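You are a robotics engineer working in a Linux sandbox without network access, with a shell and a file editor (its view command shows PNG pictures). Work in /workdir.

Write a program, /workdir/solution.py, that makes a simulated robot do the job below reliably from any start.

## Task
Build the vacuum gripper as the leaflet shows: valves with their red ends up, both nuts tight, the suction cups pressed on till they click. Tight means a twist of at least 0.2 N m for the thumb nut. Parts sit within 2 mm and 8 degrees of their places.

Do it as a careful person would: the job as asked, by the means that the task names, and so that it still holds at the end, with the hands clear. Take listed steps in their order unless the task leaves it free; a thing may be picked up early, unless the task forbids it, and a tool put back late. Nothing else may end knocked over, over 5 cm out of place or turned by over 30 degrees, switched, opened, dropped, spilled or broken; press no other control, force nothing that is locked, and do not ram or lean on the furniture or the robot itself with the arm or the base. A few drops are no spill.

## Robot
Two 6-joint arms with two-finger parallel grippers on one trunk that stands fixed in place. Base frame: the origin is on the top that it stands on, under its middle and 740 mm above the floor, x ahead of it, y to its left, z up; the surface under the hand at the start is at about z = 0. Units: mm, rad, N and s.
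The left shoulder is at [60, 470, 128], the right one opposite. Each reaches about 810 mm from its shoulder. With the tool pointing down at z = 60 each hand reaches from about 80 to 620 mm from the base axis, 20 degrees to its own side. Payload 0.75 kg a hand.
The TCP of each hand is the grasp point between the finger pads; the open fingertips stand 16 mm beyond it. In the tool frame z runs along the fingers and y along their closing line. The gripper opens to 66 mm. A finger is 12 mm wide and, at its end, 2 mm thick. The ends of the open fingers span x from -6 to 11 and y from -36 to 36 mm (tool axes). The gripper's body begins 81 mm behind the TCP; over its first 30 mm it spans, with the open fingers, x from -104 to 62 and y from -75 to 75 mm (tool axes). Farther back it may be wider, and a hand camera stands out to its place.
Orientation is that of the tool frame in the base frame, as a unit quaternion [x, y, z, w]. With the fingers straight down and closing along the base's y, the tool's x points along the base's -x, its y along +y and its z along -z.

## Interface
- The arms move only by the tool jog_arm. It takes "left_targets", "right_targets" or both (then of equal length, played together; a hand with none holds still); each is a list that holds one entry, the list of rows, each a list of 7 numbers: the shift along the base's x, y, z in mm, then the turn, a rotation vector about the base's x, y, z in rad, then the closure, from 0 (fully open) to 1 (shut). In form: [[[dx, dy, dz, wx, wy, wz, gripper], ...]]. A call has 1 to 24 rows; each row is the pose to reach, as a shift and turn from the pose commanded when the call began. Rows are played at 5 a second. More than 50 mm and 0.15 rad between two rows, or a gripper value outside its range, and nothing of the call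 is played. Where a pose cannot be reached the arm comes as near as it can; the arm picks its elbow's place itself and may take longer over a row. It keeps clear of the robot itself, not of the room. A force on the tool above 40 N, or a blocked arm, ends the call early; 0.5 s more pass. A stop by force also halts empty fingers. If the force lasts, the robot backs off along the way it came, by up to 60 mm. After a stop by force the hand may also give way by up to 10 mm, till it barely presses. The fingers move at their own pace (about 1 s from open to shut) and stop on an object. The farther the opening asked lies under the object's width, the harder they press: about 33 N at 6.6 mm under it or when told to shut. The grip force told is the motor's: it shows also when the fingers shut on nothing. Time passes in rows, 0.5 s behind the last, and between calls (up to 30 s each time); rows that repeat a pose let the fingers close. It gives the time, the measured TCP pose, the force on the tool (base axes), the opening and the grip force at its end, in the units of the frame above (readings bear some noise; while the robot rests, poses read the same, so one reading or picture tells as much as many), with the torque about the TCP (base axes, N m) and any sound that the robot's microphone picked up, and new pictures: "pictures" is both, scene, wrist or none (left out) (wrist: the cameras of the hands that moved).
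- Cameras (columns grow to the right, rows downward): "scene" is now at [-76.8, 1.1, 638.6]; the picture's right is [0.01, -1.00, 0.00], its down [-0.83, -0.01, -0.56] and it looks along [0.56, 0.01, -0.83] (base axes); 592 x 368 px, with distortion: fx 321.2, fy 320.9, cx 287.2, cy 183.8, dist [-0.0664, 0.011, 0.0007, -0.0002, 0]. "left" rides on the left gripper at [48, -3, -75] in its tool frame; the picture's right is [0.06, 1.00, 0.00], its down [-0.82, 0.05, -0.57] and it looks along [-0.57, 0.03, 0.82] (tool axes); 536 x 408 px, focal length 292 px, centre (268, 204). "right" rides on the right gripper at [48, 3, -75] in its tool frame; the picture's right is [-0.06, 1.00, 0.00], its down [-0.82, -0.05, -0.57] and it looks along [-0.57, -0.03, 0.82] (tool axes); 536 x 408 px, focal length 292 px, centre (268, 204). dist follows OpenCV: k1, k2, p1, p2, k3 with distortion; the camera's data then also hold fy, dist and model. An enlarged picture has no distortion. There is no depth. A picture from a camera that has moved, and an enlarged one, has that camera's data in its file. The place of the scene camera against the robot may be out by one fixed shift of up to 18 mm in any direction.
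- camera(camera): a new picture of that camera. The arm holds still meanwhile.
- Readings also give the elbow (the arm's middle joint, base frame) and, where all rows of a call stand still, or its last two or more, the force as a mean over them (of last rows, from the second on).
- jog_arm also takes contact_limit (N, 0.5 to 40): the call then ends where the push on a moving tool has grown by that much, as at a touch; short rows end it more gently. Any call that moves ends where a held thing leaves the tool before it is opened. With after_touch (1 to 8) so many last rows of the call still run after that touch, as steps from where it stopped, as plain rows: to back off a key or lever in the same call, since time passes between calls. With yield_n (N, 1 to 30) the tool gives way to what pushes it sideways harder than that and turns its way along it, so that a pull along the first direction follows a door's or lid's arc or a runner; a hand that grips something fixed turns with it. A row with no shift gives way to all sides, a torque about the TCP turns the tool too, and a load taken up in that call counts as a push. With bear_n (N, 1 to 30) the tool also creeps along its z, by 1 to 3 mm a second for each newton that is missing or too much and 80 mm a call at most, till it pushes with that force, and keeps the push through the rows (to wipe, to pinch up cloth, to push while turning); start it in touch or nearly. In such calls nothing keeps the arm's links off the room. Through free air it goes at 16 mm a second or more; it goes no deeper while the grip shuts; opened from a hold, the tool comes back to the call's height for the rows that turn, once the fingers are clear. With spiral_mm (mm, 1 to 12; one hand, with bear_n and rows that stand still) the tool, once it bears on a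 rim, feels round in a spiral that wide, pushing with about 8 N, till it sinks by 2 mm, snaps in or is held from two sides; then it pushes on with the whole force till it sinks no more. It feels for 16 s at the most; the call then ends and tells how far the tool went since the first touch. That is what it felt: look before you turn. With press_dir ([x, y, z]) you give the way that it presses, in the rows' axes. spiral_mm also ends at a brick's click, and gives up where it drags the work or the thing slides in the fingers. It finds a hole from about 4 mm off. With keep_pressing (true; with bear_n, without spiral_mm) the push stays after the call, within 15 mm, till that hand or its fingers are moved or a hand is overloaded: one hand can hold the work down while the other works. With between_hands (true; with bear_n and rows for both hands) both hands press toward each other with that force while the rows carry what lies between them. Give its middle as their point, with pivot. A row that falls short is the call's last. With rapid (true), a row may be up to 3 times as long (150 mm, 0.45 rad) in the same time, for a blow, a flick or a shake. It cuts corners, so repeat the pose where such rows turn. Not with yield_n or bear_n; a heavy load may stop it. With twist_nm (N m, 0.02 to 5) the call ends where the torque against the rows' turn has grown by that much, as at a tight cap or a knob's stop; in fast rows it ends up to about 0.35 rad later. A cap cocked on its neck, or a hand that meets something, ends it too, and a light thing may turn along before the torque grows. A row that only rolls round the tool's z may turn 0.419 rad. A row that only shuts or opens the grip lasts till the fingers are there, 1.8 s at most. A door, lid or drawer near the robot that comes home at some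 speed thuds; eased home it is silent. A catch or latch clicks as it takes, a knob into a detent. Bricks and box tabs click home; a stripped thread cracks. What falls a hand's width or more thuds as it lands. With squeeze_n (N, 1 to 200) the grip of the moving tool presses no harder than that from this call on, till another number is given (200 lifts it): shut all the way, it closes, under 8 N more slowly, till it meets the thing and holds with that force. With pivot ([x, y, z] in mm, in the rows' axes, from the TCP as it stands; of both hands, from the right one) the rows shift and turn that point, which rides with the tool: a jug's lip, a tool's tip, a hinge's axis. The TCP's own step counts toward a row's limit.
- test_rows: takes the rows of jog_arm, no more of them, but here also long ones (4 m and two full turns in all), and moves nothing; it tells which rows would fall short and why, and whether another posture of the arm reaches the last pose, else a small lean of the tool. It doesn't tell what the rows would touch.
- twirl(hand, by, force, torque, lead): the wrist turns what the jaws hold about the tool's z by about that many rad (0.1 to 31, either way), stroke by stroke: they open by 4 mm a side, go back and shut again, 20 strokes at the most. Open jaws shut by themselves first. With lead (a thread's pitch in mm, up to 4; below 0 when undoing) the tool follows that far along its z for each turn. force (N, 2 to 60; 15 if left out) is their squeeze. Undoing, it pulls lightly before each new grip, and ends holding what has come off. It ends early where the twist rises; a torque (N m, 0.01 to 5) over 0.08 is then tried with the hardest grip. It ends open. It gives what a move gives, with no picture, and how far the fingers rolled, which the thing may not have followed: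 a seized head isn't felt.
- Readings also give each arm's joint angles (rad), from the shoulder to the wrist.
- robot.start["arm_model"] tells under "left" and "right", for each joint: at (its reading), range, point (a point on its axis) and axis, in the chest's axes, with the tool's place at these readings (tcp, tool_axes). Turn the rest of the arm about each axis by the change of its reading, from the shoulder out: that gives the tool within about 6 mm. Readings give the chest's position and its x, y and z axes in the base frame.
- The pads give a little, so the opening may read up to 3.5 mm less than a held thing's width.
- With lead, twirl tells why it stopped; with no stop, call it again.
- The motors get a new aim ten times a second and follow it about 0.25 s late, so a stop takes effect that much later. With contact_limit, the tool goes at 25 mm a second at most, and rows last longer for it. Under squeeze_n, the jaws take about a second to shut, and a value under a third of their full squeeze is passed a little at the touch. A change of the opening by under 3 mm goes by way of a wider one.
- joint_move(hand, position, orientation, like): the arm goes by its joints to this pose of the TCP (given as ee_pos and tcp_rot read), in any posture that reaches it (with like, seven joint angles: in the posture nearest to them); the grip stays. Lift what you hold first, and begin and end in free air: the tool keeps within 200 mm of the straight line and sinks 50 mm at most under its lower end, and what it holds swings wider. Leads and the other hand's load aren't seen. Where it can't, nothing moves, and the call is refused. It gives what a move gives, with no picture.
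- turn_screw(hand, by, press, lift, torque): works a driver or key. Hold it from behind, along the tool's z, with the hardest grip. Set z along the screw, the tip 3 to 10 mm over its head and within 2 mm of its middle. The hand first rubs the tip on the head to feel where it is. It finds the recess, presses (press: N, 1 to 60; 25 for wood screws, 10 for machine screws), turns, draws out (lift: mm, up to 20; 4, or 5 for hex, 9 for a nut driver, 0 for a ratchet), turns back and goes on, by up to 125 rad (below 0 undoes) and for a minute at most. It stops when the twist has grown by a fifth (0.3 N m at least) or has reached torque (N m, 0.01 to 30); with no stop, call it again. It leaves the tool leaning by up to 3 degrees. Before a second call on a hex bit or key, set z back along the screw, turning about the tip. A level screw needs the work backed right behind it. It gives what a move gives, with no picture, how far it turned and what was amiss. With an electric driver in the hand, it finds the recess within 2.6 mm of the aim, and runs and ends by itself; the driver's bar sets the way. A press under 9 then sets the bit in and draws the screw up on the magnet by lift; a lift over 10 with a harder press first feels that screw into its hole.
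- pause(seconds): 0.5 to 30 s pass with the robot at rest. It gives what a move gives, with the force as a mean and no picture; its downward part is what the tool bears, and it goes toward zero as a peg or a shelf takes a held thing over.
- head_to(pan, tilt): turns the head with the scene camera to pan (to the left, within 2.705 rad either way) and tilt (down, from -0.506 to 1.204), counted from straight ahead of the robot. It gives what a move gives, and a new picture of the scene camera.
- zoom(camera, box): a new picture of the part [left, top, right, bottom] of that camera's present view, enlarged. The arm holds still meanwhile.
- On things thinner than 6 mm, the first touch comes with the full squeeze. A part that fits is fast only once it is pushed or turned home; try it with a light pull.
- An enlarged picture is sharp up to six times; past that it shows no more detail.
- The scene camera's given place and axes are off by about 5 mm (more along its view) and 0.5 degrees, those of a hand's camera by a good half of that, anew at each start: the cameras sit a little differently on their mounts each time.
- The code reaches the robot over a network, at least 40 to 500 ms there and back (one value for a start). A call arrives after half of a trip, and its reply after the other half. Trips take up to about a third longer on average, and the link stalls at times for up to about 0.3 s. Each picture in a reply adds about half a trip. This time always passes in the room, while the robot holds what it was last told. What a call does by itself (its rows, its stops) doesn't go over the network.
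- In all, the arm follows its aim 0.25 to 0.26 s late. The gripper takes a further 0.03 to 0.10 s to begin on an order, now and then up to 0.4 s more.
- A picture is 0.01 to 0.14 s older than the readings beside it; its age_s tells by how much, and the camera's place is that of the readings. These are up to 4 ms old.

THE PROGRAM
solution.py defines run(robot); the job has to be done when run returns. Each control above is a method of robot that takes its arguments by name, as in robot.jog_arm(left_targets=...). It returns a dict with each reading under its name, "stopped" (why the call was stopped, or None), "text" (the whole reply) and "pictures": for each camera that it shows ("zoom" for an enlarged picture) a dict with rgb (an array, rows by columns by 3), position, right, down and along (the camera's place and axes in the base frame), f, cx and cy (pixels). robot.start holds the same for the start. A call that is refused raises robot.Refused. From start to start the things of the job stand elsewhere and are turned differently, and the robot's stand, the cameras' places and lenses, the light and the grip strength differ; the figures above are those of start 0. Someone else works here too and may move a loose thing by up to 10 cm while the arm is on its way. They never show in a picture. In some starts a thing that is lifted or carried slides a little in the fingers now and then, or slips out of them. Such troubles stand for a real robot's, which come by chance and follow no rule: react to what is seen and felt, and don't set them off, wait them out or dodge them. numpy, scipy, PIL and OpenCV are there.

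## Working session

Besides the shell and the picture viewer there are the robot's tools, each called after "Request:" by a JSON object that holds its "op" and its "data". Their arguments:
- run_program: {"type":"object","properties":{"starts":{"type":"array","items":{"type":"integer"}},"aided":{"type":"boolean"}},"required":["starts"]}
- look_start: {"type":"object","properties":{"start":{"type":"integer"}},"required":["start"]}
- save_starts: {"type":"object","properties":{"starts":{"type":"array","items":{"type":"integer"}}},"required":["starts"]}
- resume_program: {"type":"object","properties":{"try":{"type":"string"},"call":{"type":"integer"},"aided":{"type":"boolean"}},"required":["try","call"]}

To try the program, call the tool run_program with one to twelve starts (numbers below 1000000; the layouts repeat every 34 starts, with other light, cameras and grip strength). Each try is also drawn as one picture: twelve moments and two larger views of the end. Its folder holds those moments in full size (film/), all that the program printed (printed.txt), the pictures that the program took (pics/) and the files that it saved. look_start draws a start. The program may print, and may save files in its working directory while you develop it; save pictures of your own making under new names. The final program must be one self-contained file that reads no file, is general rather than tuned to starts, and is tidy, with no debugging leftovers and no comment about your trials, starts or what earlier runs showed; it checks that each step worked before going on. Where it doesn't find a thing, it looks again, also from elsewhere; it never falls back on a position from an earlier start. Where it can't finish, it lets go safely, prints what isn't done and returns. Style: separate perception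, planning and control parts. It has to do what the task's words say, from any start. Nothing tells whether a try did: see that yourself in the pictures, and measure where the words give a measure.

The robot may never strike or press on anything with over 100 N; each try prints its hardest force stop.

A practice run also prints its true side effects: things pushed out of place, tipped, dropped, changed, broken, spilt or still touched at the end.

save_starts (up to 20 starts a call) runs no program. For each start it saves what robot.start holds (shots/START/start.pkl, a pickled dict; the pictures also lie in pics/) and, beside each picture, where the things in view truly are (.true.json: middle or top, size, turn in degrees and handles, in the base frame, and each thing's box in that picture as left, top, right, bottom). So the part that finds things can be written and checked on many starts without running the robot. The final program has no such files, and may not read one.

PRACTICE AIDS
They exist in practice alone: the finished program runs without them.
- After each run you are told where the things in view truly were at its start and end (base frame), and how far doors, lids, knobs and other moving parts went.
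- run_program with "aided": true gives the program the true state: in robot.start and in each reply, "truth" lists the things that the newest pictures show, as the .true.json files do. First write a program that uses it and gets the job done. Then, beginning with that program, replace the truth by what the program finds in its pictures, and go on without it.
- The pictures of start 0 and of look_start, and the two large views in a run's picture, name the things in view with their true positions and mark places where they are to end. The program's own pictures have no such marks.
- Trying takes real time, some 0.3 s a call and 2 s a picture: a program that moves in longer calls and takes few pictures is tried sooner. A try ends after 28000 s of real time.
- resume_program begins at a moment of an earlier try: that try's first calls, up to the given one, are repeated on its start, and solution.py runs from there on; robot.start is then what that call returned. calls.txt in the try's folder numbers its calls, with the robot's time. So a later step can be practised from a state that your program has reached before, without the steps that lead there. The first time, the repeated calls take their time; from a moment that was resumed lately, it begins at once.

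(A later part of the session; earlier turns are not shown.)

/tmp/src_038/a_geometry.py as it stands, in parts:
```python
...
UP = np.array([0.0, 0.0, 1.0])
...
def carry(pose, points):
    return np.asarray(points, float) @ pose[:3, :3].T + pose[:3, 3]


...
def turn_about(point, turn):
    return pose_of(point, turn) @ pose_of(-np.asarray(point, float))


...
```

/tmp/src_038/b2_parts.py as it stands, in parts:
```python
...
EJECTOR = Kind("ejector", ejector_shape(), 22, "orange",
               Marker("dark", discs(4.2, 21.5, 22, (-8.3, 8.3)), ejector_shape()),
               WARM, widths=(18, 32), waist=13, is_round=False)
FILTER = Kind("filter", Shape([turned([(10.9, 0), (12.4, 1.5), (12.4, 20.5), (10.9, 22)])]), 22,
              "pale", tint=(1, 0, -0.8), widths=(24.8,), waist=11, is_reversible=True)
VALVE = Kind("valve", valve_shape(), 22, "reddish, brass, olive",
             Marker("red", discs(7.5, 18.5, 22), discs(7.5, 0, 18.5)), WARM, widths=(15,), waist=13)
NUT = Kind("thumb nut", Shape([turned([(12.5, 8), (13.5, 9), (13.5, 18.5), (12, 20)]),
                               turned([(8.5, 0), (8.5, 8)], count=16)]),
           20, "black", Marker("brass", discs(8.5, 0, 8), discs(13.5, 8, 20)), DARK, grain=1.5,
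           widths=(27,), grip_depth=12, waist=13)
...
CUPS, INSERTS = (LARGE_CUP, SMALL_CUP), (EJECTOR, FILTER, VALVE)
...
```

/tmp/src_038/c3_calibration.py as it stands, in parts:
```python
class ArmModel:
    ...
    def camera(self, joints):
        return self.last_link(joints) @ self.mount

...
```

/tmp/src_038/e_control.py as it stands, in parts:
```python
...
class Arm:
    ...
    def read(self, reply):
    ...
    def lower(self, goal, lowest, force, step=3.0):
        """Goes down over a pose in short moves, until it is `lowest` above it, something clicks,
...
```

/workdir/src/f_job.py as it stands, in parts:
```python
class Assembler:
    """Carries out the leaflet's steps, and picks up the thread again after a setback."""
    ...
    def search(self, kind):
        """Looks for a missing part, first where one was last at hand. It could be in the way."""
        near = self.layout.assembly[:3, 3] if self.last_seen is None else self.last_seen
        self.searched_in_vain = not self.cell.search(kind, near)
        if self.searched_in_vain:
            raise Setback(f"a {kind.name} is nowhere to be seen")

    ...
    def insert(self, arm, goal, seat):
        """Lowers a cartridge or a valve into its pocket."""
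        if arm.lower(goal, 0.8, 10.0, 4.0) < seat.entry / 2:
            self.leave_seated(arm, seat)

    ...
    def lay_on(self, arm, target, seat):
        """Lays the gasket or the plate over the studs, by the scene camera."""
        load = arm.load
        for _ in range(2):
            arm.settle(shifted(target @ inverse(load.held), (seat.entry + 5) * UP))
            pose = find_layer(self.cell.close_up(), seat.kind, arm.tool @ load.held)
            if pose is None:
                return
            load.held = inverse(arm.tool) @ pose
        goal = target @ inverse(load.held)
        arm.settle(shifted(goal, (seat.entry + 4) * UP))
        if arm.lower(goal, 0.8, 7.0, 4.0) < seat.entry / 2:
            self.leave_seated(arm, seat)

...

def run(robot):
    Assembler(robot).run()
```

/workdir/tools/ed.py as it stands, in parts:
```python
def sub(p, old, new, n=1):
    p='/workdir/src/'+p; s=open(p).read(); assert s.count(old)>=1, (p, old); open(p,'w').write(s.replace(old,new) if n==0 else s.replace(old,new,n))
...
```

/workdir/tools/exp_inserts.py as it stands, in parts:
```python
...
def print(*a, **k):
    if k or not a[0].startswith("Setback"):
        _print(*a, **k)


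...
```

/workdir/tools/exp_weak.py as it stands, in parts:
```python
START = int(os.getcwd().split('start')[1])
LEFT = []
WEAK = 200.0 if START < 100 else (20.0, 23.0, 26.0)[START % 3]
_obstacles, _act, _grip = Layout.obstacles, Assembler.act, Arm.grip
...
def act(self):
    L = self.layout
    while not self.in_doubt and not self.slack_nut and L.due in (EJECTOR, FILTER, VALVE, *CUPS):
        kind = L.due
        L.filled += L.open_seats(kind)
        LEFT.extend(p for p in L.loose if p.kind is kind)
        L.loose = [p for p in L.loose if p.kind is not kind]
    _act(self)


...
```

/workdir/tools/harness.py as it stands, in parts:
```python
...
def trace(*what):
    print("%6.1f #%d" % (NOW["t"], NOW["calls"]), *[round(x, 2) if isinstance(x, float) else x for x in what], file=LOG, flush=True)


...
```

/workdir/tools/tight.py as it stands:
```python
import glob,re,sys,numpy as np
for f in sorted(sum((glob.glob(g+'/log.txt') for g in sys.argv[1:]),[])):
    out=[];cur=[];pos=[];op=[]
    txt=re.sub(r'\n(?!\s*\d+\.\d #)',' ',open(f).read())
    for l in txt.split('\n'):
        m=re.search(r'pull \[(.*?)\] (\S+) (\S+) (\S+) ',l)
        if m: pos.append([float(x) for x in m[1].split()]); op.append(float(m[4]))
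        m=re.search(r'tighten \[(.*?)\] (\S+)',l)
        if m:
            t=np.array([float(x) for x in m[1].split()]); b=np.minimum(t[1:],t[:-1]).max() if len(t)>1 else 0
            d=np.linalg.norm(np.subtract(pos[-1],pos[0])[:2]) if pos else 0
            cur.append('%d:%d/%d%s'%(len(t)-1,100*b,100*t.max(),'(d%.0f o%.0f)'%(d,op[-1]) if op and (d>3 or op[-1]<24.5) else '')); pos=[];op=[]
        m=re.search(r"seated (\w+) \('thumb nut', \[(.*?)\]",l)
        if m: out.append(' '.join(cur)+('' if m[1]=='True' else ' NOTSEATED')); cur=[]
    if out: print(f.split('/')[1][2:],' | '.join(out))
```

Request:
{"op": "run_program", "data": {"starts": [60,29,4,9,12,1], "aided": true}}

```text
start 60: the program ran to its end; ended at 569 s after 401 calls; force stops 0; side effects: none; picture: runs/039_start60/film.png
truly, at the start (base frame, mm): gripper housing middle [290.0, 60.0, 24.0], turned -90.0 degrees; check valve middle [391.0, 424.0, 11.0], turned -45.0 degrees; check valve middle [493.0, 37.0, 11.0], turned -3.0 degrees; check valve middle [280.0, 208.0, 11.0], turned 60.0 degrees; check valve middle [397.0, 245.0, 11.0], turned -83.0 degrees; check valve middle [496.0, 364.0, 11.0], turned 6.0 degrees; check valve middle [133.0, 81.0, 11.0], turned 100.0 degrees; filter cartridge middle [491.0, 201.0, 11.0], turned -19.0 degrees; ejector cartridge middle [402.0, 144.0, 11.0], turned -90.0 degrees; fiber gasket middle [276.0, 376.0, 16.0], turned -87.0 degrees; cup plate middle [158.0, -208.0, 21.0], turned -150.0 degrees; thumb nut middle [457.0, 104.0, 10.0], turned 34.0 degrees; thumb nut middle [170.0, 175.0, 10.0], turned 45.0 degrees; large suction cup middle [431.0, -332.0, 18.0], turned 34.0 degrees; large suction cup middle [498.0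, -45.0, 18.0], turned 153.0 degrees; large suction cup middle [590.0, -231.0, 18.0], turned 118.0 degrees
truly, at the end (base frame, mm): gripper housing middle [289.0, 58.0, 24.0], turned -92.0 degrees; check valve middle [391.0, 424.0, 11.0], turned -45.0 degrees; check valve middle [493.0, 37.0, 11.0], turned -3.0 degrees; check valve middle [280.0, 208.0, 11.0], turned 60.0 degrees; check valve middle [397.0, 245.0, 11.0], turned -83.0 degrees; check valve middle [496.0, 364.0, 11.0], turned 6.0 degrees; check valve middle [133.0, 81.0, 11.0], turned 100.0 degrees; filter cartridge middle [491.0, 201.0, 11.0], turned -19.0 degrees; ejector cartridge middle [402.0, 144.0, 11.0], turned -90.0 degrees; fiber gasket middle [279.0, 59.0, 32.0], turned -92.0 degrees; cup plate middle [279.0, 58.0, 45.0], turned 88.0 degrees; thumb nut middle [282.0, 163.0, 49.0], turned 166.0 degrees; thumb nut middle [276.0, -47.0, 49.0], turned 109.0 degrees; large suction cup middle [431.0, -332.0, 18.0], turned 34.0 degrees; large suction cup middle [498.0, -45.0, 18.0], turned 153.0 degrees; large suction cup middle [590.0, -231.0, 18.0], turned 118.0 degrees
Setback: TEST: interrupted
A nut is tightened with 0.39 N m.
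Setback: TEST: check rejected
A nut is tightened with 0.35 N m.
Setback: TEST: forgotten
A nut is tightened with 0.30 N m.
The gripper is built.

start 29: the program ran to its end; ended at 526 s after 376 calls; force stops 0; side effects: none; picture: runs/039_start29/film.png
truly, at the start (base frame, mm): gripper housing middle [207.0, 42.0, 24.0], turned -12.0 degrees; check valve middle [413.0, 404.0, 11.0], turned -146.0 degrees; check valve middle [432.0, 250.0, 11.0], turned 150.0 degrees; check valve middle [498.0, 372.0, 11.0], turned -159.0 degrees; check valve middle [424.0, 182.0, 11.0], turned 99.0 degrees; check valve middle [575.0, 338.0, 11.0], turned -57.0 degrees; check valve middle [420.0, 291.0, 11.0], turned -54.0 degrees; filter cartridge middle [390.0, 501.0, 11.0], turned 31.0 degrees; ejector cartridge middle [340.0, 516.0, 11.0], turned 178.0 degrees; fiber gasket middle [267.0, 284.0, 16.0], turned -111.0 degrees; cup plate middle [131.0, -239.0, 16.0], turned -17.0 degrees; thumb nut middle [529.0, 325.0, 10.0], turned -158.0 degrees; thumb nut middle [505.0, -81.0, 10.0], turned 54.0 degrees; large suction cup middle [320.0, -205.0, 18.0], turned -28.0 degrees; large suction cup middle [432.0, -288.0, 18.0], turned 137.0 degrees; large suction cup middle [474.0, 109.0, 18.0], turned -10.0 degrees
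truly, at the end (base frame, mm): gripper housing middle [206.0, 43.0, 24.0], turned -12.0 degrees; check valve middle [413.0, 404.0, 11.0], turned -146.0 degrees; check valve middle [432.0, 250.0, 11.0], turned 150.0 degrees; check valve middle [498.0, 372.0, 11.0], turned -159.0 degrees; check valve middle [424.0, 182.0, 11.0], turned 99.0 degrees; check valve middle [575.0, 338.0, 11.0], turned -57.0 degrees; check valve middle [420.0, 291.0, 11.0], turned -54.0 degrees; filter cartridge middle [390.0, 501.0, 11.0], turned 31.0 degrees; ejector cartridge middle [340.0, 516.0, 11.0], turned 178.0 degrees; fiber gasket middle [204.0, 34.0, 32.0], turned 167.0 degrees; cup plate middle [204.0, 33.0, 45.0], turned -13.0 degrees; thumb nut middle [307.0, 11.0, 49.0], turned -97.0 degrees; thumb nut middle [102.0, 56.0, 49.0], turned 177.0 degrees; large suction cup middle [320.0, -205.0, 18.0], turned -28.0 degrees; large suction cup middle [432.0, -288.0, 18.0], turned 137.0 degrees; large suction cup middle [474.0, 109.0, 18.0], turned -10.0 degrees
Setback: TEST: interrupted
A nut is tightened with 0.33 N m.
Setback: TEST: check rejected
Setback: TEST: forgotten
A nut is tightened with 0.31 N m.
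A nut is tightened with 0.36 N m.
The gripper is built.

start 4: the program ran to its end; ended at 622 s after 416 calls; force stops 0; side effects: none; picture: runs/039_start4/film.png
truly, at the start (base frame, mm): gripper housing middle [201.0, -1.0, 24.0], turned 177.0 degrees; check valve middle [372.0, -24.0, 11.0], turned 55.0 degrees; check valve middle [357.0, 114.0, 11.0], turned 91.0 degrees; check valve middle [458.0, 142.0, 11.0], turned 95.0 degrees; check valve middle [359.0, 244.0, 11.0], turned 136.0 degrees; check valve middle [479.0, 25.0, 11.0], turned 80.0 degrees; check valve middle [459.0, 259.0, 11.0], turned -36.0 degrees; filter cartridge middle [322.0, 157.0, 11.0], turned -31.0 degrees; ejector cartridge middle [483.0, 334.0, 11.0], turned 53.0 degrees; fiber gasket middle [175.0, 244.0, 16.0], turned -91.0 degrees; cup plate middle [304.0, -305.0, 26.0], turned -91.0 degrees; thumb nut middle [490.0, -65.0, 10.0], turned 78.0 degrees; thumb nut middle [497.0, -215.0, 10.0], turned -27.0 degrees; large suction cup middle [484.0, -344.0, 18.0], turned 78.0 degrees; large suction cup middle [138.0, -263.0, 18.0], turned 62.0 degrees; large suction cup middle [416.0, -342.0, 18.0], turned -82.0 degrees
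truly, at the end (base frame, mm): gripper housing middle [197.0, 2.0, 24.0], turned 177.0 degrees; check valve middle [372.0, -24.0, 11.0], turned 55.0 degrees; check valve middle [357.0, 114.0, 11.0], turned 91.0 degrees; check valve middle [458.0, 142.0, 11.0], turned 95.0 degrees; check valve middle [359.0, 244.0, 11.0], turned 136.0 degrees; check valve middle [479.0, 25.0, 11.0], turned 80.0 degrees; check valve middle [459.0, 259.0, 11.0], turned -36.0 degrees; filter cartridge middle [322.0, 157.0, 11.0], turned -31.0 degrees; ejector cartridge middle [483.0, 334.0, 11.0], turned 53.0 degrees; fiber gasket middle [197.0, 11.0, 32.0], turned 177.0 degrees; cup plate middle [197.0, 12.0, 45.0], turned -3.0 degrees; thumb nut middle [303.0, 6.0, 49.0], turned -125.0 degrees; thumb nut middle [93.0, 17.0, 49.0], turned -123.0 degrees; large suction cup middle [484.0, -344.0, 18.0], turned 78.0 degrees; large suction cup middle [138.0, -263.0, 18.0], turned 62.0 degrees; large suction cup middle [416.0, -342.0, 18.0], turned -82.0 degrees
Setback: TEST: interrupted
A nut is tightened with 0.31 N m.
Setback: TEST: check rejected
A nut is tightened with 0.31 N m.
Setback: TEST: forgotten
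A nut is tightened with 0.33 N m.
The gripper is built.

start 9: the program ran to its end; ended at 665 s after 452 calls; force stops 0; side effects: none; picture: runs/039_start9/film.png
truly, at the start (base frame, mm): gripper housing middle [196.0, -84.0, 24.0], turned -5.0 degrees; check valve middle [185.0, 50.0, 11.0], turned -33.0 degrees; check valve middle [355.0, -82.0, 11.0], turned -7.0 degrees; check valve middle [360.0, 20.0, 11.0], turned 143.0 degrees; check valve middle [463.0, 339.0, 11.0], turned -166.0 degrees; check valve middle [279.0, 94.0, 11.0], turned 109.0 degrees; check valve middle [455.0, 91.0, 11.0], turned -18.0 degrees; filter cartridge middle [414.0, 138.0, 11.0], turned 79.0 degrees; ejector cartridge middle [429.0, -3.0, 11.0], turned 17.0 degrees; fiber gasket middle [278.0, 265.0, 16.0], turned -101.0 degrees; cup plate middle [317.0, -422.0, 26.0], turned -110.0 degrees; thumb nut middle [227.0, 58.0, 10.0], turned 13.0 degrees; thumb nut middle [363.0, -141.0, 10.0], turned -63.0 degrees; large suction cup middle [490.0, 33.0, 18.0], turned 16.0 degrees; large suction cup middle [425.0, -224.0, 18.0], turned -2.0 degrees; large suction cup middle [440.0, -158.0, 18.0], turned 117.0 degrees
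truly, at the end (base frame, mm): gripper housing middle [194.0, -85.0, 24.0], turned -5.0 degrees; check valve middle [185.0, 50.0, 11.0], turned -33.0 degrees; check valve middle [355.0, -82.0, 11.0], turned -7.0 degrees; check valve middle [360.0, 20.0, 11.0], turned 143.0 degrees; check valve middle [463.0, 339.0, 11.0], turned -166.0 degrees; check valve middle [279.0, 94.0, 11.0], turned 109.0 degrees; check valve middle [455.0, 91.0, 11.0], turned -18.0 degrees; filter cartridge middle [414.0, 138.0, 11.0], turned 79.0 degrees; ejector cartridge middle [429.0, -3.0, 11.0], turned 17.0 degrees; fiber gasket middle [194.0, -95.0, 32.0], turned 175.0 degrees; cup plate middle [193.0, -95.0, 45.0], turned -5.0 degrees; thumb nut middle [88.0, -86.0, 49.0], turned 90.0 degrees; thumb nut middle [298.0, -104.0, 49.0], turned 124.0 degrees; large suction cup middle [490.0, 33.0, 18.0], turned 16.0 degrees; large suction cup middle [425.0, -224.0, 18.0], turned -2.0 degrees; large suction cup middle [440.0, -158.0, 18.0], turned 117.0 degrees
Setback: TEST: interrupted
Setback: TEST: forgotten
A nut is tightened with 0.31 N m.
Setback: TEST: check rejected
A nut is tightened with 0.31 N m.
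A nut is tightened with 0.32 N m.
The gripper is built.

start 12: the program ran to its end; ended at 572 s after 348 calls; force stops 0; side effects: none; picture: runs/039_start12/film.png
truly, at the start (base frame, mm): gripper housing middle [254.0, -42.0, 24.0], turned 15.0 degrees; check valve middle [451.0, 190.0, 11.0], turned 179.0 degrees; check valve middle [549.0, 286.0, 11.0], turned -105.0 degrees; check valve middle [392.0, 163.0, 11.0], turned 44.0 degrees; check valve middle [460.0, 96.0, 11.0], turned -67.0 degrees; check valve middle [435.0, 293.0, 11.0], turned -131.0 degrees; check valve middle [476.0, 236.0, 11.0], turned -50.0 degrees; filter cartridge middle [434.0, 241.0, 11.0], turned 109.0 degrees; ejector cartridge middle [307.0, 413.0, 11.0], turned 91.0 degrees; fiber gasket middle [282.0, 225.0, 16.0], turned -90.0 degrees; cup plate middle [163.0, -289.0, 21.0], turned 150.0 degrees; thumb nut middle [174.0, 113.0, 10.0], turned 160.0 degrees; thumb nut middle [489.0, -223.0, 10.0], turned -129.0 degrees; large suction cup middle [495.0, -137.0, 18.0], turned -81.0 degrees; large suction cup middle [401.0, -232.0, 18.0], turned 107.0 degrees; large suction cup middle [385.0, -457.0, 18.0], turned -146.0 degrees
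truly, at the end (base frame, mm): gripper housing middle [254.0, -45.0, 24.0], turned 14.0 degrees; check valve middle [451.0, 190.0, 11.0], turned 179.0 degrees; check valve middle [549.0, 286.0, 11.0], turned -105.0 degrees; check valve middle [392.0, 163.0, 11.0], turned 44.0 degrees; check valve middle [460.0, 96.0, 11.0], turned -67.0 degrees; check valve middle [435.0, 293.0, 11.0], turned -131.0 degrees; check valve middle [476.0, 236.0, 11.0], turned -50.0 degrees; filter cartridge middle [434.0, 241.0, 11.0], turned 109.0 degrees; ejector cartridge middle [307.0, 413.0, 11.0], turned 91.0 degrees; fiber gasket middle [257.0, -54.0, 32.0], turned -166.0 degrees; cup plate middle [257.0, -54.0, 45.0], turned -166.0 degrees; thumb nut middle [154.0, -79.0, 49.0], turned -67.0 degrees; thumb nut middle [359.0, -30.0, 49.0], turned 18.0 degrees; large suction cup middle [495.0, -137.0, 18.0], turned -81.0 degrees; large suction cup middle [401.0, -232.0, 18.0], turned 107.0 degrees; large suction cup middle [385.0, -457.0, 18.0], turned -146.0 degrees
Setback: TEST: interrupted
A nut is tightened with 0.33 N m.
Setback: TEST: check rejected
A nut is tightened with 0.30 N m.
Setback: TEST: forgotten
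A nut is tightened with 0.31 N m.
The gripper is built.

start 1: the program ran to its end; ended at 635 s after 414 calls; force stops 0; side effects: none; picture: runs/039_start1/film.png
truly, at the start (base frame, mm): gripper housing middle [290.0, -40.0, 24.0], turned -90.0 degrees; check valve middle [139.0, 215.0, 11.0], turned -73.0 degrees; check valve middle [493.0, 141.0, 11.0], turned 61.0 degrees; check valve middle [457.0, 253.0, 11.0], turned -97.0 degrees; check valve middle [441.0, 121.0, 11.0], turned -138.0 degrees; check valve middle [513.0, -124.0, 11.0], turned 161.0 degrees; check valve middle [406.0, 90.0, 11.0], turned 14.0 degrees; filter cartridge middle [430.0, 321.0, 11.0], turned -108.0 degrees; ejector cartridge middle [412.0, 212.0, 11.0], turned 55.0 degrees; fiber gasket middle [291.0, 255.0, 16.0], turned -94.0 degrees; cup plate middle [344.0, -346.0, 26.0], turned -96.0 degrees; thumb nut middle [456.0, -36.0, 10.0], turned -131.0 degrees; thumb nut middle [130.0, -45.0, 10.0], turned -171.0 degrees; large suction cup middle [400.0, 33.0, 18.0], turned 171.0 degrees; large suction cup middle [140.0, -262.0, 18.0], turned 141.0 degrees; large suction cup middle [429.0, -164.0, 18.0], turned 86.0 degrees
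truly, at the end (base frame, mm): gripper housing middle [286.0, -39.0, 24.0], turned -91.0 degrees; check valve middle [139.0, 215.0, 11.0], turned -73.0 degrees; check valve middle [493.0, 141.0, 11.0], turned 61.0 degrees; check valve middle [457.0, 253.0, 11.0], turned -97.0 degrees; check valve middle [441.0, 121.0, 11.0], turned -138.0 degrees; check valve middle [513.0, -124.0, 11.0], turned 161.0 degrees; check valve middle [406.0, 90.0, 11.0], turned 14.0 degrees; filter cartridge middle [430.0, 321.0, 11.0], turned -108.0 degrees; ejector cartridge middle [412.0, 212.0, 11.0], turned 55.0 degrees; fiber gasket middle [277.0, -38.0, 32.0], turned -91.0 degrees; cup plate middle [276.0, -38.0, 45.0], turned -91.0 degrees; thumb nut middle [275.0, -143.0, 49.0], turned 22.0 degrees; thumb nut middle [278.0, 67.0, 49.0], turned 2.0 degrees; large suction cup middle [400.0, 33.0, 18.0], turned 171.0 degrees; large suction cup middle [140.0, -262.0, 18.0], turned 141.0 degrees; large suction cup middle [429.0, -164.0, 18.0], turned 86.0 degrees
Setback: the gasket isn't in its place
Setback: the assembly isn't where it was
Setback: the thumb nut isn't where it was seen
Setback: TEST: interrupted
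A nut is tightened with 0.35 N m.
Setback: TEST: check rejected
A nut is tightened with 0.42 N m.
Setback: TEST: forgotten
A nut is tightened with 0.33 N m.
The gripper is built.
```

```bash
cd /workdir; grep -n -B16 -A1 "SETBACK the gasket" runs/039_start1/log.txt | cut -c1-170; python tools/tight.py 'runs/039*'
```

```text
10-  72.1 #40      lower [-0.07  0.24 12.34] [-0.3, 0.2, 1.2] 34.1 0
11-  73.2 #41      lower [-0.4   0.13  4.41] [0.0, -0.6, 1.9] 34.1 0
12-  74.0 #42      lower [-0.38 -0.24  0.1 ] [1.0, -1.3, 1.1] 34.1 0
13-  76.5 #44    gripped 19.6 [ 0.34 -0.09  0.22]
14-  78.0 #46    assembly [ 0.8  -0.13 -1.15] 0.07 577 626
15-  78.0 #46 DELIVER gasket seat [278. -39.  30.] lean 0 tool 8 1
16-  82.3 #48    held gasket [-0.34 -0.06 -0.75] [ 0.26 -0.27 -0.03] 105 111 1.02
17-  86.8 #54    layer [-0.7  -0.11  0.26  0.2  -0.77  0.21] 185 249
18-  91.5 #60    layer [ 0.19  0.05  0.28  0.22 -0.49 -0.02] 201 250
19-  94.6 #63      lower [ 0.1  -0.37 16.83] [-0.1, -2.0, 2.3] 19.8 0
20-  95.6 #64      lower [ 0.31  0.02 14.21] [0.4, -0.7, 2.0] 19.6 0
21-  96.7 #65      lower [0.28 0.41 9.62] [-0.4, 0.9, 1.0] 19.8 0
22-  97.7 #66      lower [-0.02 -0.3   9.04] [-1.0, 3.4, 6.1] 19.8 1
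23-  98.8 #67      lower [ 0.33 -0.97  8.2 ] [0.5, 0.7, 11.7] 19.8 2
24- 101.6 #70    in seat [-1.72  0.63  2.9  -1.06 -1.11 -0.01] 127 333
25- 101.6 #70    seated False ('fiber gas', [4.0, -1.7, 9.5], 4)
26: 101.6 #70 SETBACK the gasket isn't in its place []
27- 106.1 #75    stand [191.19  95.98] [289.8  255.18  -0.41] 303 336
9_start1 6:35/35 2:42/46 | 5:33/39
9_start12 7:33/33 2:30/37 | 8:31/40
9_start29 11:33/36 5:31/37 | 7:36/37
9_start4 9:31/37 2:31/39 | 5:33/42
9_start60 9:39/44 4:11/18 11:30/44(d4 o26) 7:35/39 | 5:30/36
9_start9 14:28/35 8:23/25(d4 o26) 11:26/28(d5 o26) 16:31/37 11:28/32(d3 o24) 16:25/28(d4 o25) 9:31/33 | 6:32/35
```

```bash
cd /workdir && cat > tools/layers.py <<'E'
import glob,re,sys,numpy as np
res={}
for f in sorted(sum((glob.glob(g+'/log.txt') for g in sys.argv[1:]),[])):
    kind=None;h=None
    for l in open(f):
        m=re.search(r'DELIVER (.*?) (seat|bench)',l)
        if m:
            if kind and h is not None: res.setdefault((kind,'retry'),[]).append(h)
            kind=m[1] if m[2]=='seat' else None;h=None
        m=re.search(r'lower \[(.*?)\]',l)
        if m and kind: h=float(m[1].split()[2])
        m=re.search(r'seated (True|False)',l)
        if m and kind and h is not None: res.setdefault((kind,m[1]),[]).append(h);kind=None
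        if 'SETBACK' in l or 'FETCH' in l or 'LOST' in l: kind=None
for k,v in sorted(res.items()):
    if k[0] in('gasket','cup plate','valve','filter','ejector'): print(k,len(v),np.sort(v)[-9:] if k[1]=='True' else np.sort(v)[:24])
E
python tools/layers.py 'runs/026*' 'runs/027*' 'runs/029*' 'runs/03*'
```

```text
('cup plate', 'False') 1 [6.22]
('cup plate', 'True') 89 [0.6  0.62 0.67 0.68 0.74 0.74 0.98 1.03 4.37]
('cup plate', 'retry') 11 [11.71 11.85 11.9  12.66 12.77 12.78 13.   13.37 13.45 13.86 14.51]
('ejector', 'True') 59 [0.3  0.3  0.36 0.47 0.53 0.56 0.66 0.71 1.06]
('ejector', 'retry') 1 [7.12]
('filter', 'True') 58 [0.98 1.03 1.05 1.06 1.09 1.2  1.22 1.26 3.26]
('filter', 'retry') 4 [ 8.67  9.25  9.83 12.13]
('gasket', 'False') 1 [8.2]
('gasket', 'True') 89 [1.05 1.07 1.07 1.09 1.2  1.26 1.34 1.41 2.19]
('gasket', 'retry') 20 [13.42 15.76 16.31 16.4  16.55 17.11 17.12 17.14 17.16 17.19 17.22 17.24
 17.27 17.33 17.33 17.49 17.59 17.67 17.84 17.86]
('valve', 'False') 1 [3.11]
('valve', 'True') 337 [2.03 2.06 2.15 2.17 2.18 2.53 2.78 2.96 3.62]
('valve', 'retry') 8 [ 6.23  7.45  7.68  8.12  8.18  8.43 11.62 12.32]
```

```bash
cd /workdir && python - <<'E'
import sys; sys.path.insert(0,'tools')
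from ed import *
sub('f_job.py','''        """Lays the gasket or the plate over the studs, by the scene camera."""''','''        """Lays the gasket or the plate over the studs, by the scene camera. If it hangs on one
        stud, it comes only halfway down and stays in the hand."""''')
sub('f_job.py','if arm.lower(goal, 0.8, 7.0, 4.0) < seat.entry / 2:','if arm.lower(goal, 0.8, 7.0, 4.0) < seat.entry / 4:')
s=open('tools/exp_weak.py').read()
s=s.replace("WEAK = 200.0 if START < 100 else (20.0, 23.0, 26.0)[START % 3]","WEAK = 200.0")
s=s.replace("(EJECTOR, FILTER, VALVE, *CUPS)","(EJECTOR, FILTER, VALVE, NUT, *CUPS)")
s=s.replace("def run(robot):","""_lay_on = Assembler.lay_on
MISSED = []


def lay_on(self, arm, target, seat):
    if seat.kind not in MISSED:
        MISSED.append(seat.kind)
        stud = carry(self.layout.assembly, np.array([105.0 * (-1) ** START, 0, 0]))
        trace("TEST: one stud missed")
        target = turn_about(stud, 0.016 * (-1) ** (START // 2) * UP) @ target
    _lay_on(self, arm, target, seat)


Assembler.lay_on = lay_on


def run(robot):""")
open('tools/exp_hang.py','w').write(s)
E
grep -n "^def turn_about" -A6 src/a_geometry.py; grep -n "^def carry" -A4 src/a_geometry.py; ./build.sh tools/exp_hang.py
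```

```text
62:def turn_about(point, turn):
63-    return pose_of(point, turn) @ pose_of(-np.asarray(point, float))
64-
65-
66-def turn_vector(matrix):
67-    return Rotation.from_matrix(matrix[:3, :3]).as_rotvec()
68-
54:def carry(pose, points):
55-    return np.asarray(points, float) @ pose[:3, :3].T + pose[:3, 3]
56-
57-
58-def shifted(pose, shift):
```

Request:
{"op": "run_program", "data": {"starts": [56,57,1,2,3,4,11,14], "aided": true}}

```text
start 56: the program ran to its end; ended at 158 s after 136 calls; force stops 0; side effects: none; picture: runs/040_start56/film.png
truly, at the start (base frame, mm): gripper housing middle [194.0, 26.0, 24.0], turned -162.0 degrees; check valve middle [415.0, 34.0, 11.0], turned -82.0 degrees; check valve middle [109.0, 252.0, 11.0], turned -3.0 degrees; check valve middle [176.0, 310.0, 11.0], turned 172.0 degrees; check valve middle [485.0, 418.0, 11.0], turned -18.0 degrees; check valve middle [480.0, 50.0, 11.0], turned -76.0 degrees; check valve middle [431.0, 259.0, 11.0], turned 123.0 degrees; filter cartridge middle [385.0, 275.0, 11.0], turned 16.0 degrees; ejector cartridge middle [115.0, 206.0, 11.0], turned -160.0 degrees; fiber gasket middle [285.0, 345.0, 16.0], turned -90.0 degrees; cup plate middle [97.0, -220.0, 24.0], turned -92.0 degrees; thumb nut middle [494.0, 6.0, 10.0], turned -84.0 degrees; thumb nut middle [440.0, 102.0, 10.0], turned 103.0 degrees; large suction cup middle [389.0, -296.0, 18.0], turned -174.0 degrees; large suction cup middle [347.0, 181.0, 18.0], turned 138.0 degrees; large suction cup middle [412.0, -55.0, 18.0], turned 174.0 degrees
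truly, at the end (base frame, mm): gripper housing middle [194.0, 26.0, 24.0], turned -162.0 degrees; check valve middle [415.0, 34.0, 11.0], turned -82.0 degrees; check valve middle [109.0, 252.0, 11.0], turned -3.0 degrees; check valve middle [176.0, 310.0, 11.0], turned 172.0 degrees; check valve middle [485.0, 418.0, 11.0], turned -18.0 degrees; check valve middle [480.0, 50.0, 11.0], turned -76.0 degrees; check valve middle [431.0, 259.0, 11.0], turned 123.0 degrees; filter cartridge middle [385.0, 275.0, 11.0], turned 16.0 degrees; ejector cartridge middle [115.0, 206.0, 11.0], turned -160.0 degrees; fiber gasket middle [190.0, 36.0, 32.0], turned -162.0 degrees; cup plate middle [191.0, 36.0, 45.0], turned -162.0 degrees; thumb nut middle [494.0, 6.0, 10.0], turned -84.0 degrees; thumb nut middle [440.0, 102.0, 10.0], turned 103.0 degrees; large suction cup middle [389.0, -296.0, 18.0], turned -174.0 degrees; large suction cup middle [347.0, 181.0, 18.0], turned 138.0 degrees; large suction cup middle [412.0, -55.0, 18.0], turned 174.0 degrees
The gripper is built.

start 57: the program ran to its end; ended at 158 s after 133 calls; force stops 0; side effects: none; picture: runs/040_start57/film.png
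truly, at the start (base frame, mm): gripper housing middle [236.0, 69.0, 24.0], turned 58.0 degrees; check valve middle [394.0, 319.0, 11.0], turned 105.0 degrees; check valve middle [414.0, 429.0, 11.0], turned -88.0 degrees; check valve middle [378.0, 505.0, 11.0], turned -10.0 degrees; check valve middle [490.0, 400.0, 11.0], turned 141.0 degrees; check valve middle [448.0, 275.0, 11.0], turned 163.0 degrees; check valve middle [438.0, 35.0, 11.0], turned -67.0 degrees; filter cartridge middle [425.0, 380.0, 11.0], turned 33.0 degrees; ejector cartridge middle [485.0, 337.0, 11.0], turned 139.0 degrees; fiber gasket middle [253.0, 363.0, 16.0], turned -109.0 degrees; cup plate middle [177.0, -225.0, 25.0], turned 101.0 degrees; thumb nut middle [365.0, -155.0, 10.0], turned 14.0 degrees; thumb nut middle [457.0, 130.0, 10.0], turned -94.0 degrees; large suction cup middle [470.0, -117.0, 18.0], turned -152.0 degrees; large suction cup middle [400.0, -88.0, 18.0], turned 92.0 degrees; large suction cup middle [358.0, -281.0, 18.0], turned 107.0 degrees
truly, at the end (base frame, mm): gripper housing middle [236.0, 69.0, 24.0], turned 58.0 degrees; check valve middle [394.0, 319.0, 11.0], turned 105.0 degrees; check valve middle [414.0, 429.0, 11.0], turned -88.0 degrees; check valve middle [378.0, 505.0, 11.0], turned -10.0 degrees; check valve middle [490.0, 400.0, 11.0], turned 141.0 degrees; check valve middle [448.0, 275.0, 11.0], turned 163.0 degrees; check valve middle [438.0, 35.0, 11.0], turned -67.0 degrees; filter cartridge middle [425.0, 380.0, 11.0], turned 33.0 degrees; ejector cartridge middle [485.0, 337.0, 11.0], turned 139.0 degrees; fiber gasket middle [244.0, 63.0, 32.0], turned -122.0 degrees; cup plate middle [244.0, 63.0, 45.0], turned 58.0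 degrees; thumb nut middle [365.0, -155.0, 10.0], turned 14.0 degrees; thumb nut middle [457.0, 130.0, 10.0], turned -94.0 degrees; large suction cup middle [470.0, -117.0, 18.0], turned -152.0 degrees; large suction cup middle [400.0, -88.0, 18.0], turned 92.0 degrees; large suction cup middle [358.0, -281.0, 18.0], turned 107.0 degrees
The gripper is built.

start 1: the program ran to its end; ended at 190 s after 167 calls; force stops 0; side effects: none; picture: runs/040_start1/film.png
truly, at the start (base frame, mm): gripper housing middle [290.0, -40.0, 24.0], turned -90.0 degrees; check valve middle [139.0, 215.0, 11.0], turned -73.0 degrees; check valve middle [493.0, 141.0, 11.0], turned 61.0 degrees; check valve middle [457.0, 253.0, 11.0], turned -97.0 degrees; check valve middle [441.0, 121.0, 11.0], turned -138.0 degrees; check valve middle [513.0, -124.0, 11.0], turned 161.0 degrees; check valve middle [406.0, 90.0, 11.0], turned 14.0 degrees; filter cartridge middle [430.0, 321.0, 11.0], turned -108.0 degrees; ejector cartridge middle [412.0, 212.0, 11.0], turned 55.0 degrees; fiber gasket middle [291.0, 255.0, 16.0], turned -94.0 degrees; cup plate middle [344.0, -346.0, 26.0], turned -96.0 degrees; thumb nut middle [456.0, -36.0, 10.0], turned -131.0 degrees; thumb nut middle [130.0, -45.0, 10.0], turned -171.0 degrees; large suction cup middle [400.0, 33.0, 18.0], turned 171.0 degrees; large suction cup middle [140.0, -262.0, 18.0], turned 141.0 degrees; large suction cup middle [429.0, -164.0, 18.0], turned 86.0 degrees
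truly, at the end (base frame, mm): gripper housing middle [290.0, -40.0, 24.0], turned -90.0 degrees; check valve middle [139.0, 215.0, 11.0], turned -73.0 degrees; check valve middle [493.0, 141.0, 11.0], turned 61.0 degrees; check valve middle [457.0, 253.0, 11.0], turned -97.0 degrees; check valve middle [441.0, 121.0, 11.0], turned -138.0 degrees; check valve middle [513.0, -124.0, 11.0], turned 161.0 degrees; check valve middle [406.0, 90.0, 11.0], turned 14.0 degrees; filter cartridge middle [430.0, 321.0, 11.0], turned -108.0 degrees; ejector cartridge middle [412.0, 212.0, 11.0], turned 55.0 degrees; fiber gasket middle [281.0, -41.0, 32.0], turned -90.0 degrees; cup plate middle [281.0, -40.0, 45.0], turned -90.0 degrees; thumb nut middle [456.0, -36.0, 10.0], turned -131.0 degrees; thumb nut middle [130.0, -45.0, 10.0], turned -171.0 degrees; large suction cup middle [400.0, 33.0, 18.0], turned 171.0 degrees; large suction cup middle [140.0, -262.0, 18.0], turned 141.0 degrees; large suction cup middle [429.0, -164.0, 18.0], turned 86.0 degrees
The gripper is built.

start 2: the program ran to its end; ended at 190 s after 143 calls; force stops 0; side effects: none; picture: runs/040_start2/film.png
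truly, at the start (base frame, mm): gripper housing middle [277.0, -30.0, 24.0], turned -90.0 degrees; check valve middle [502.0, 9.0, 11.0], turned 70.0 degrees; check valve middle [399.0, 183.0, 11.0], turned 162.0 degrees; check valve middle [433.0, 221.0, 11.0], turned -59.0 degrees; check valve middle [374.0, 259.0, 11.0], turned 151.0 degrees; check valve middle [464.0, -12.0, 11.0], turned 107.0 degrees; check valve middle [514.0, 267.0, 11.0], turned -123.0 degrees; filter cartridge middle [334.0, 122.0, 11.0], turned 92.0 degrees; ejector cartridge middle [399.0, -33.0, 11.0], turned 0.0 degrees; fiber gasket middle [209.0, 267.0, 16.0], turned -70.0 degrees; cup plate middle [140.0, -280.0, 22.0], turned 5.0 degrees; thumb nut middle [453.0, 84.0, 10.0], turned 58.0 degrees; thumb nut middle [390.0, -323.0, 10.0], turned -11.0 degrees; large suction cup middle [480.0, -192.0, 18.0], turned 169.0 degrees; large suction cup middle [371.0, -203.0, 18.0], turned 122.0 degrees; large suction cup middle [495.0, -258.0, 18.0], turned 14.0 degrees
truly, at the end (base frame, mm): gripper housing middle [277.0, -30.0, 24.0], turned -90.0 degrees; check valve middle [502.0, 9.0, 11.0], turned 70.0 degrees; check valve middle [399.0, 183.0, 11.0], turned 162.0 degrees; check valve middle [433.0, 221.0, 11.0], turned -59.0 degrees; check valve middle [374.0, 259.0, 11.0], turned 151.0 degrees; check valve middle [464.0, -12.0, 11.0], turned 107.0 degrees; check valve middle [514.0, 267.0, 11.0], turned -123.0 degrees; filter cartridge middle [334.0, 122.0, 11.0], turned 92.0 degrees; ejector cartridge middle [399.0, -33.0, 11.0], turned 0.0 degrees; fiber gasket middle [268.0, -30.0, 32.0], turned -90.0 degrees; cup plate middle [266.0, -31.0, 45.0], turned 90.0 degrees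; thumb nut middle [453.0, 84.0, 10.0], turned 58.0 degrees; thumb nut middle [390.0, -323.0, 10.0], turned -11.0 degrees; large suction cup middle [480.0, -192.0, 18.0], turned 169.0 degrees; large suction cup middle [371.0, -203.0, 18.0], turned 122.0 degrees; large suction cup middle [495.0, -258.0, 18.0], turned 14.0 degrees
The gripper is built.

start 3: the program ran to its end; ended at 146 s after 126 calls; force stops 0; side effects: none; picture: runs/040_start3/film.png
truly, at the start (base frame, mm): gripper housing middle [290.0, 60.0, 24.0], turned -90.0 degrees; check valve middle [487.0, 44.0, 11.0], turned 173.0 degrees; check valve middle [519.0, 416.0, 11.0], turned 14.0 degrees; check valve middle [464.0, 224.0, 11.0], turned 86.0 degrees; check valve middle [439.0, 46.0, 11.0], turned -104.0 degrees; check valve middle [474.0, 320.0, 11.0], turned 32.0 degrees; check valve middle [402.0, 197.0, 11.0], turned 97.0 degrees; filter cartridge middle [385.0, 264.0, 11.0], turned 58.0 degrees; ejector cartridge middle [376.0, 333.0, 11.0], turned -139.0 degrees; fiber gasket middle [218.0, 345.0, 16.0], turned -74.0 degrees; cup plate middle [179.0, -252.0, 26.0], turned -114.0 degrees; thumb nut middle [546.0, 356.0, 10.0], turned 128.0 degrees; thumb nut middle [407.0, 124.0, 10.0], turned 125.0 degrees; large suction cup middle [144.0, 109.0, 18.0], turned 31.0 degrees; large suction cup middle [425.0, -262.0, 18.0], turned 81.0 degrees; large suction cup middle [406.0, -116.0, 18.0], turned -177.0 degrees
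truly, at the end (base frame, mm): gripper housing middle [290.0, 60.0, 24.0], turned -90.0 degrees; check valve middle [487.0, 44.0, 11.0], turned 173.0 degrees; check valve middle [519.0, 416.0, 11.0], turned 14.0 degrees; check valve middle [464.0, 224.0, 11.0], turned 86.0 degrees; check valve middle [439.0, 46.0, 11.0], turned -104.0 degrees; check valve middle [474.0, 320.0, 11.0], turned 32.0 degrees; check valve middle [402.0, 197.0, 11.0], turned 97.0 degrees; filter cartridge middle [385.0, 264.0, 11.0], turned 58.0 degrees; ejector cartridge middle [376.0, 333.0, 11.0], turned -139.0 degrees; fiber gasket middle [280.0, 60.0, 32.0], turned -90.0 degrees; cup plate middle [280.0, 59.0, 45.0], turned -90.0 degrees; thumb nut middle [546.0, 356.0, 10.0], turned 128.0 degrees; thumb nut middle [407.0, 124.0, 10.0], turned 125.0 degrees; large suction cup middle [144.0, 109.0, 18.0], turned 31.0 degrees; large suction cup middle [425.0, -262.0, 18.0], turned 81.0 degrees; large suction cup middle [406.0, -116.0, 18.0], turned -177.0 degrees
Setback: the right arm was stopped: stopped in row 4 (right hand): the arm was blocked; the commanded pose is now the measured one
The gripper is built.

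start 4: the program ran to its end; ended at 164 s after 140 calls; force stops 0; side effects: none; picture: runs/040_start4/film.png
truly, at the start (base frame, mm): gripper housing middle [201.0, -1.0, 24.0], turned 177.0 degrees; check valve middle [372.0, -24.0, 11.0], turned 55.0 degrees; check valve middle [357.0, 114.0, 11.0], turned 91.0 degrees; check valve middle [458.0, 142.0, 11.0], turned 95.0 degrees; check valve middle [359.0, 244.0, 11.0], turned 136.0 degrees; check valve middle [479.0, 25.0, 11.0], turned 80.0 degrees; check valve middle [459.0, 259.0, 11.0], turned -36.0 degrees; filter cartridge middle [322.0, 157.0, 11.0], turned -31.0 degrees; ejector cartridge middle [483.0, 334.0, 11.0], turned 53.0 degrees; fiber gasket middle [175.0, 244.0, 16.0], turned -91.0 degrees; cup plate middle [304.0, -305.0, 26.0], turned -91.0 degrees; thumb nut middle [490.0, -65.0, 10.0], turned 78.0 degrees; thumb nut middle [497.0, -215.0, 10.0], turned -27.0 degrees; large suction cup middle [484.0, -344.0, 18.0], turned 78.0 degrees; large suction cup middle [138.0, -263.0, 18.0], turned 62.0 degrees; large suction cup middle [416.0, -342.0, 18.0], turned -82.0 degrees
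truly, at the end (base frame, mm): gripper housing middle [201.0, -1.0, 24.0], turned 177.0 degrees; check valve middle [372.0, -24.0, 11.0], turned 55.0 degrees; check valve middle [357.0, 114.0, 11.0], turned 91.0 degrees; check valve middle [458.0, 142.0, 11.0], turned 95.0 degrees; check valve middle [359.0, 244.0, 11.0], turned 136.0 degrees; check valve middle [479.0, 25.0, 11.0], turned 80.0 degrees; check valve middle [459.0, 259.0, 11.0], turned -36.0 degrees; filter cartridge middle [322.0, 157.0, 11.0], turned -31.0 degrees; ejector cartridge middle [483.0, 334.0, 11.0], turned 53.0 degrees; fiber gasket middle [201.0, 8.0, 32.0], turned 176.0 degrees; cup plate middle [200.0, 9.0, 45.0], turned -4.0 degrees; thumb nut middle [490.0, -65.0, 10.0], turned 78.0 degrees; thumb nut middle [497.0, -215.0, 10.0], turned -27.0 degrees; large suction cup middle [484.0, -344.0, 18.0], turned 78.0 degrees; large suction cup middle [138.0, -263.0, 18.0], turned 62.0 degrees; large suction cup middle [416.0, -342.0, 18.0], turned -82.0 degrees
The gripper is built.

start 11: the program ran to its end; ended at 186 s after 147 calls; force stops 0; side effects: none; picture: runs/040_start11/film.png
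truly, at the start (base frame, mm): gripper housing middle [165.0, 66.0, 24.0], turned 84.0 degrees; check valve middle [491.0, 314.0, 11.0], turned -118.0 degrees; check valve middle [335.0, 161.0, 11.0], turned -12.0 degrees; check valve middle [427.0, 191.0, 11.0], turned 89.0 degrees; check valve middle [298.0, 145.0, 11.0], turned 148.0 degrees; check valve middle [445.0, -37.0, 11.0], turned 22.0 degrees; check valve middle [396.0, 115.0, 11.0], turned -166.0 degrees; filter cartridge middle [450.0, 83.0, 11.0], turned 84.0 degrees; ejector cartridge middle [622.0, 307.0, 11.0], turned -158.0 degrees; fiber gasket middle [279.0, 359.0, 16.0], turned -83.0 degrees; cup plate middle [157.0, -256.0, 21.0], turned 9.0 degrees; thumb nut middle [380.0, -87.0, 10.0], turned 150.0 degrees; thumb nut middle [384.0, 376.0, 10.0], turned 94.0 degrees; large suction cup middle [370.0, -332.0, 18.0], turned -173.0 degrees; large suction cup middle [423.0, -174.0, 18.0], turned -153.0 degrees; large suction cup middle [397.0, -19.0, 18.0], turned 97.0 degrees
truly, at the end (base frame, mm): gripper housing middle [165.0, 66.0, 24.0], turned 84.0 degrees; check valve middle [491.0, 314.0, 11.0], turned -118.0 degrees; check valve middle [335.0, 161.0, 11.0], turned -12.0 degrees; check valve middle [427.0, 191.0, 11.0], turned 89.0 degrees; check valve middle [298.0, 145.0, 11.0], turned 148.0 degrees; check valve middle [445.0, -37.0, 11.0], turned 22.0 degrees; check valve middle [396.0, 115.0, 11.0], turned -166.0 degrees; filter cartridge middle [450.0, 83.0, 11.0], turned 84.0 degrees; ejector cartridge middle [622.0, 307.0, 11.0], turned -158.0 degrees; fiber gasket middle [175.0, 65.0, 32.0], turned -97.0 degrees; cup plate middle [176.0, 65.0, 45.0], turned 84.0 degrees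; thumb nut middle [380.0, -87.0, 10.0], turned 150.0 degrees; thumb nut middle [384.0, 376.0, 10.0], turned 94.0 degrees; large suction cup middle [370.0, -332.0, 18.0], turned -173.0 degrees; large suction cup middle [423.0, -174.0, 18.0], turned -153.0 degrees; large suction cup middle [397.0, -19.0, 18.0], turned 97.0 degrees
The gripper is built.

start 14: the program ran to its end; ended at 221 s after 164 calls; force stops 0; side effects: none; picture: runs/040_start14/film.png
truly, at the start (base frame, mm): gripper housing middle [274.0, 57.0, 24.0], turned -106.0 degrees; check valve middle [535.0, 499.0, 11.0], turned -24.0 degrees; check valve middle [420.0, 151.0, 11.0], turned -112.0 degrees; check valve middle [323.0, 217.0, 11.0], turned 76.0 degrees; check valve middle [424.0, 344.0, 11.0], turned -62.0 degrees; check valve middle [296.0, -134.0, 11.0], turned 170.0 degrees; check valve middle [139.0, 225.0, 11.0], turned -161.0 degrees; filter cartridge middle [576.0, 340.0, 11.0], turned 162.0 degrees; ejector cartridge middle [460.0, 478.0, 11.0], turned -73.0 degrees; fiber gasket middle [290.0, 367.0, 16.0], turned -87.0 degrees; cup plate middle [104.0, -281.0, 23.0], turned 174.0 degrees; thumb nut middle [441.0, 229.0, 10.0], turned -175.0 degrees; thumb nut middle [422.0, 61.0, 10.0], turned 71.0 degrees; large suction cup middle [550.0, 257.0, 18.0], turned 66.0 degrees; large suction cup middle [409.0, -160.0, 18.0], turned -175.0 degrees; large suction cup middle [553.0, -273.0, 18.0], turned -87.0 degrees
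truly, at the end (base frame, mm): gripper housing middle [274.0, 56.0, 24.0], turned -106.0 degrees; check valve middle [535.0, 499.0, 11.0], turned -24.0 degrees; check valve middle [420.0, 151.0, 11.0], turned -112.0 degrees; check valve middle [323.0, 217.0, 11.0], turned 76.0 degrees; check valve middle [424.0, 344.0, 11.0], turned -62.0 degrees; check valve middle [296.0, -134.0, 11.0], turned 170.0 degrees; check valve middle [139.0, 225.0, 11.0], turned -161.0 degrees; filter cartridge middle [576.0, 340.0, 11.0], turned 162.0 degrees; ejector cartridge middle [460.0, 478.0, 11.0], turned -73.0 degrees; fiber gasket middle [264.0, 58.0, 32.0], turned -106.0 degrees; cup plate middle [264.0, 58.0, 45.0], turned 74.0 degrees; thumb nut middle [441.0, 229.0, 10.0], turned -175.0 degrees; thumb nut middle [422.0, 61.0, 10.0], turned 71.0 degrees; large suction cup middle [550.0, 257.0, 18.0], turned 66.0 degrees; large suction cup middle [409.0, -160.0, 18.0], turned -175.0 degrees; large suction cup middle [553.0, -273.0, 18.0], turned -87.0 degrees
Setback: the cup plate has slipped out of the right hand
The gripper is built.
```

```bash
cd /workdir && python tools/layers.py 'runs/040*'; grep -n -B12 -A12 "SETBACK" runs/040_start3/log.txt | cut -c1-260
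```

```text
('cup plate', 'True') 8 [-1.04 -0.41 -0.14 -0.    0.23  0.43  0.45  0.67]
('cup plate', 'retry') 9 [ 5.47  5.81  6.24  6.41  6.56  6.6   6.79  6.8  11.65]
('gasket', 'True') 8 [-0.67 -0.43 -0.38 -0.14  0.01  0.21  0.61  0.72]
('gasket', 'retry') 8 [ 7.27  7.79  7.82  8.33  8.48  8.57  9.03 17.99]
54- 131.6 #107 DELIVER cup plate seat [274.  60.  33.] lean 0 tool 12 3
55- 132.5 #109    held cup plate [ 0.01 -0.08  0.02] [ 0.02 -0.22  0.11] 95 102 1.01
56- 135.7 #113    settle pressed [ 9.8 21.7 -9. ] [ 0.03 -0.72 -6.22]
57- 135.7 #114    layer [ 0.14 -0.53 -1.   -0.33  0.02 -0.06] 262 262
58- 135.7 #114    settle pressed [ 9.8 21.7 -9. ] [ 0.18 -1.09 -7.23]
59- 135.7 #115    layer [ 0.02 -0.   -0.01  0.01  0.01  0.  ] 262 262
60- 135.7 #115    settle pressed [ 9.8 21.7 -9. ] [ 0.2  -1.09 -6.24]
61- 137.0 #116      lower [ 0.62 -0.91  4.98] [9.1, 21.3, -9.4] 17.8 0
62- 138.0 #117      lower [ 0.29 -1.21  0.23] [10.1, 21.4, -9.8] 17.8 0
63- 140.1 #120    in seat [ 0.27 -1.57 -0.89  0.08  0.42  0.11] 315 338
64- 140.1 #120    seated True ('cup plate', [5.8, -0.7, 0.0], 0)
65- 141.5 #121    [jog_arm] stopped in row 4 (right hand): the arm was blocked; the commanded pose is now the measured one stopped in row 4 (right hand): the arm was blocked; the commanded pose is now the measured one
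66: 141.5 #121 SETBACK the right arm was stopped: stopped in row 4 (right hand): the arm was blocked; the commanded pose is now the measured one []
67- 145.7 #126    stand [ 96.56 192.3 ] [211.89 344.16   0.1 ] 291 336
68- 145.7 #126    stand [192.28  96.02] [ 213.64 -249.73   -0.13] 273 338
69- 145.7 #126 survey lar98 lar97 lar97 lar97 sma93 sma89 thu91 thu86 2 4
70- 145.7 #126 END [] cpu 9.96
```

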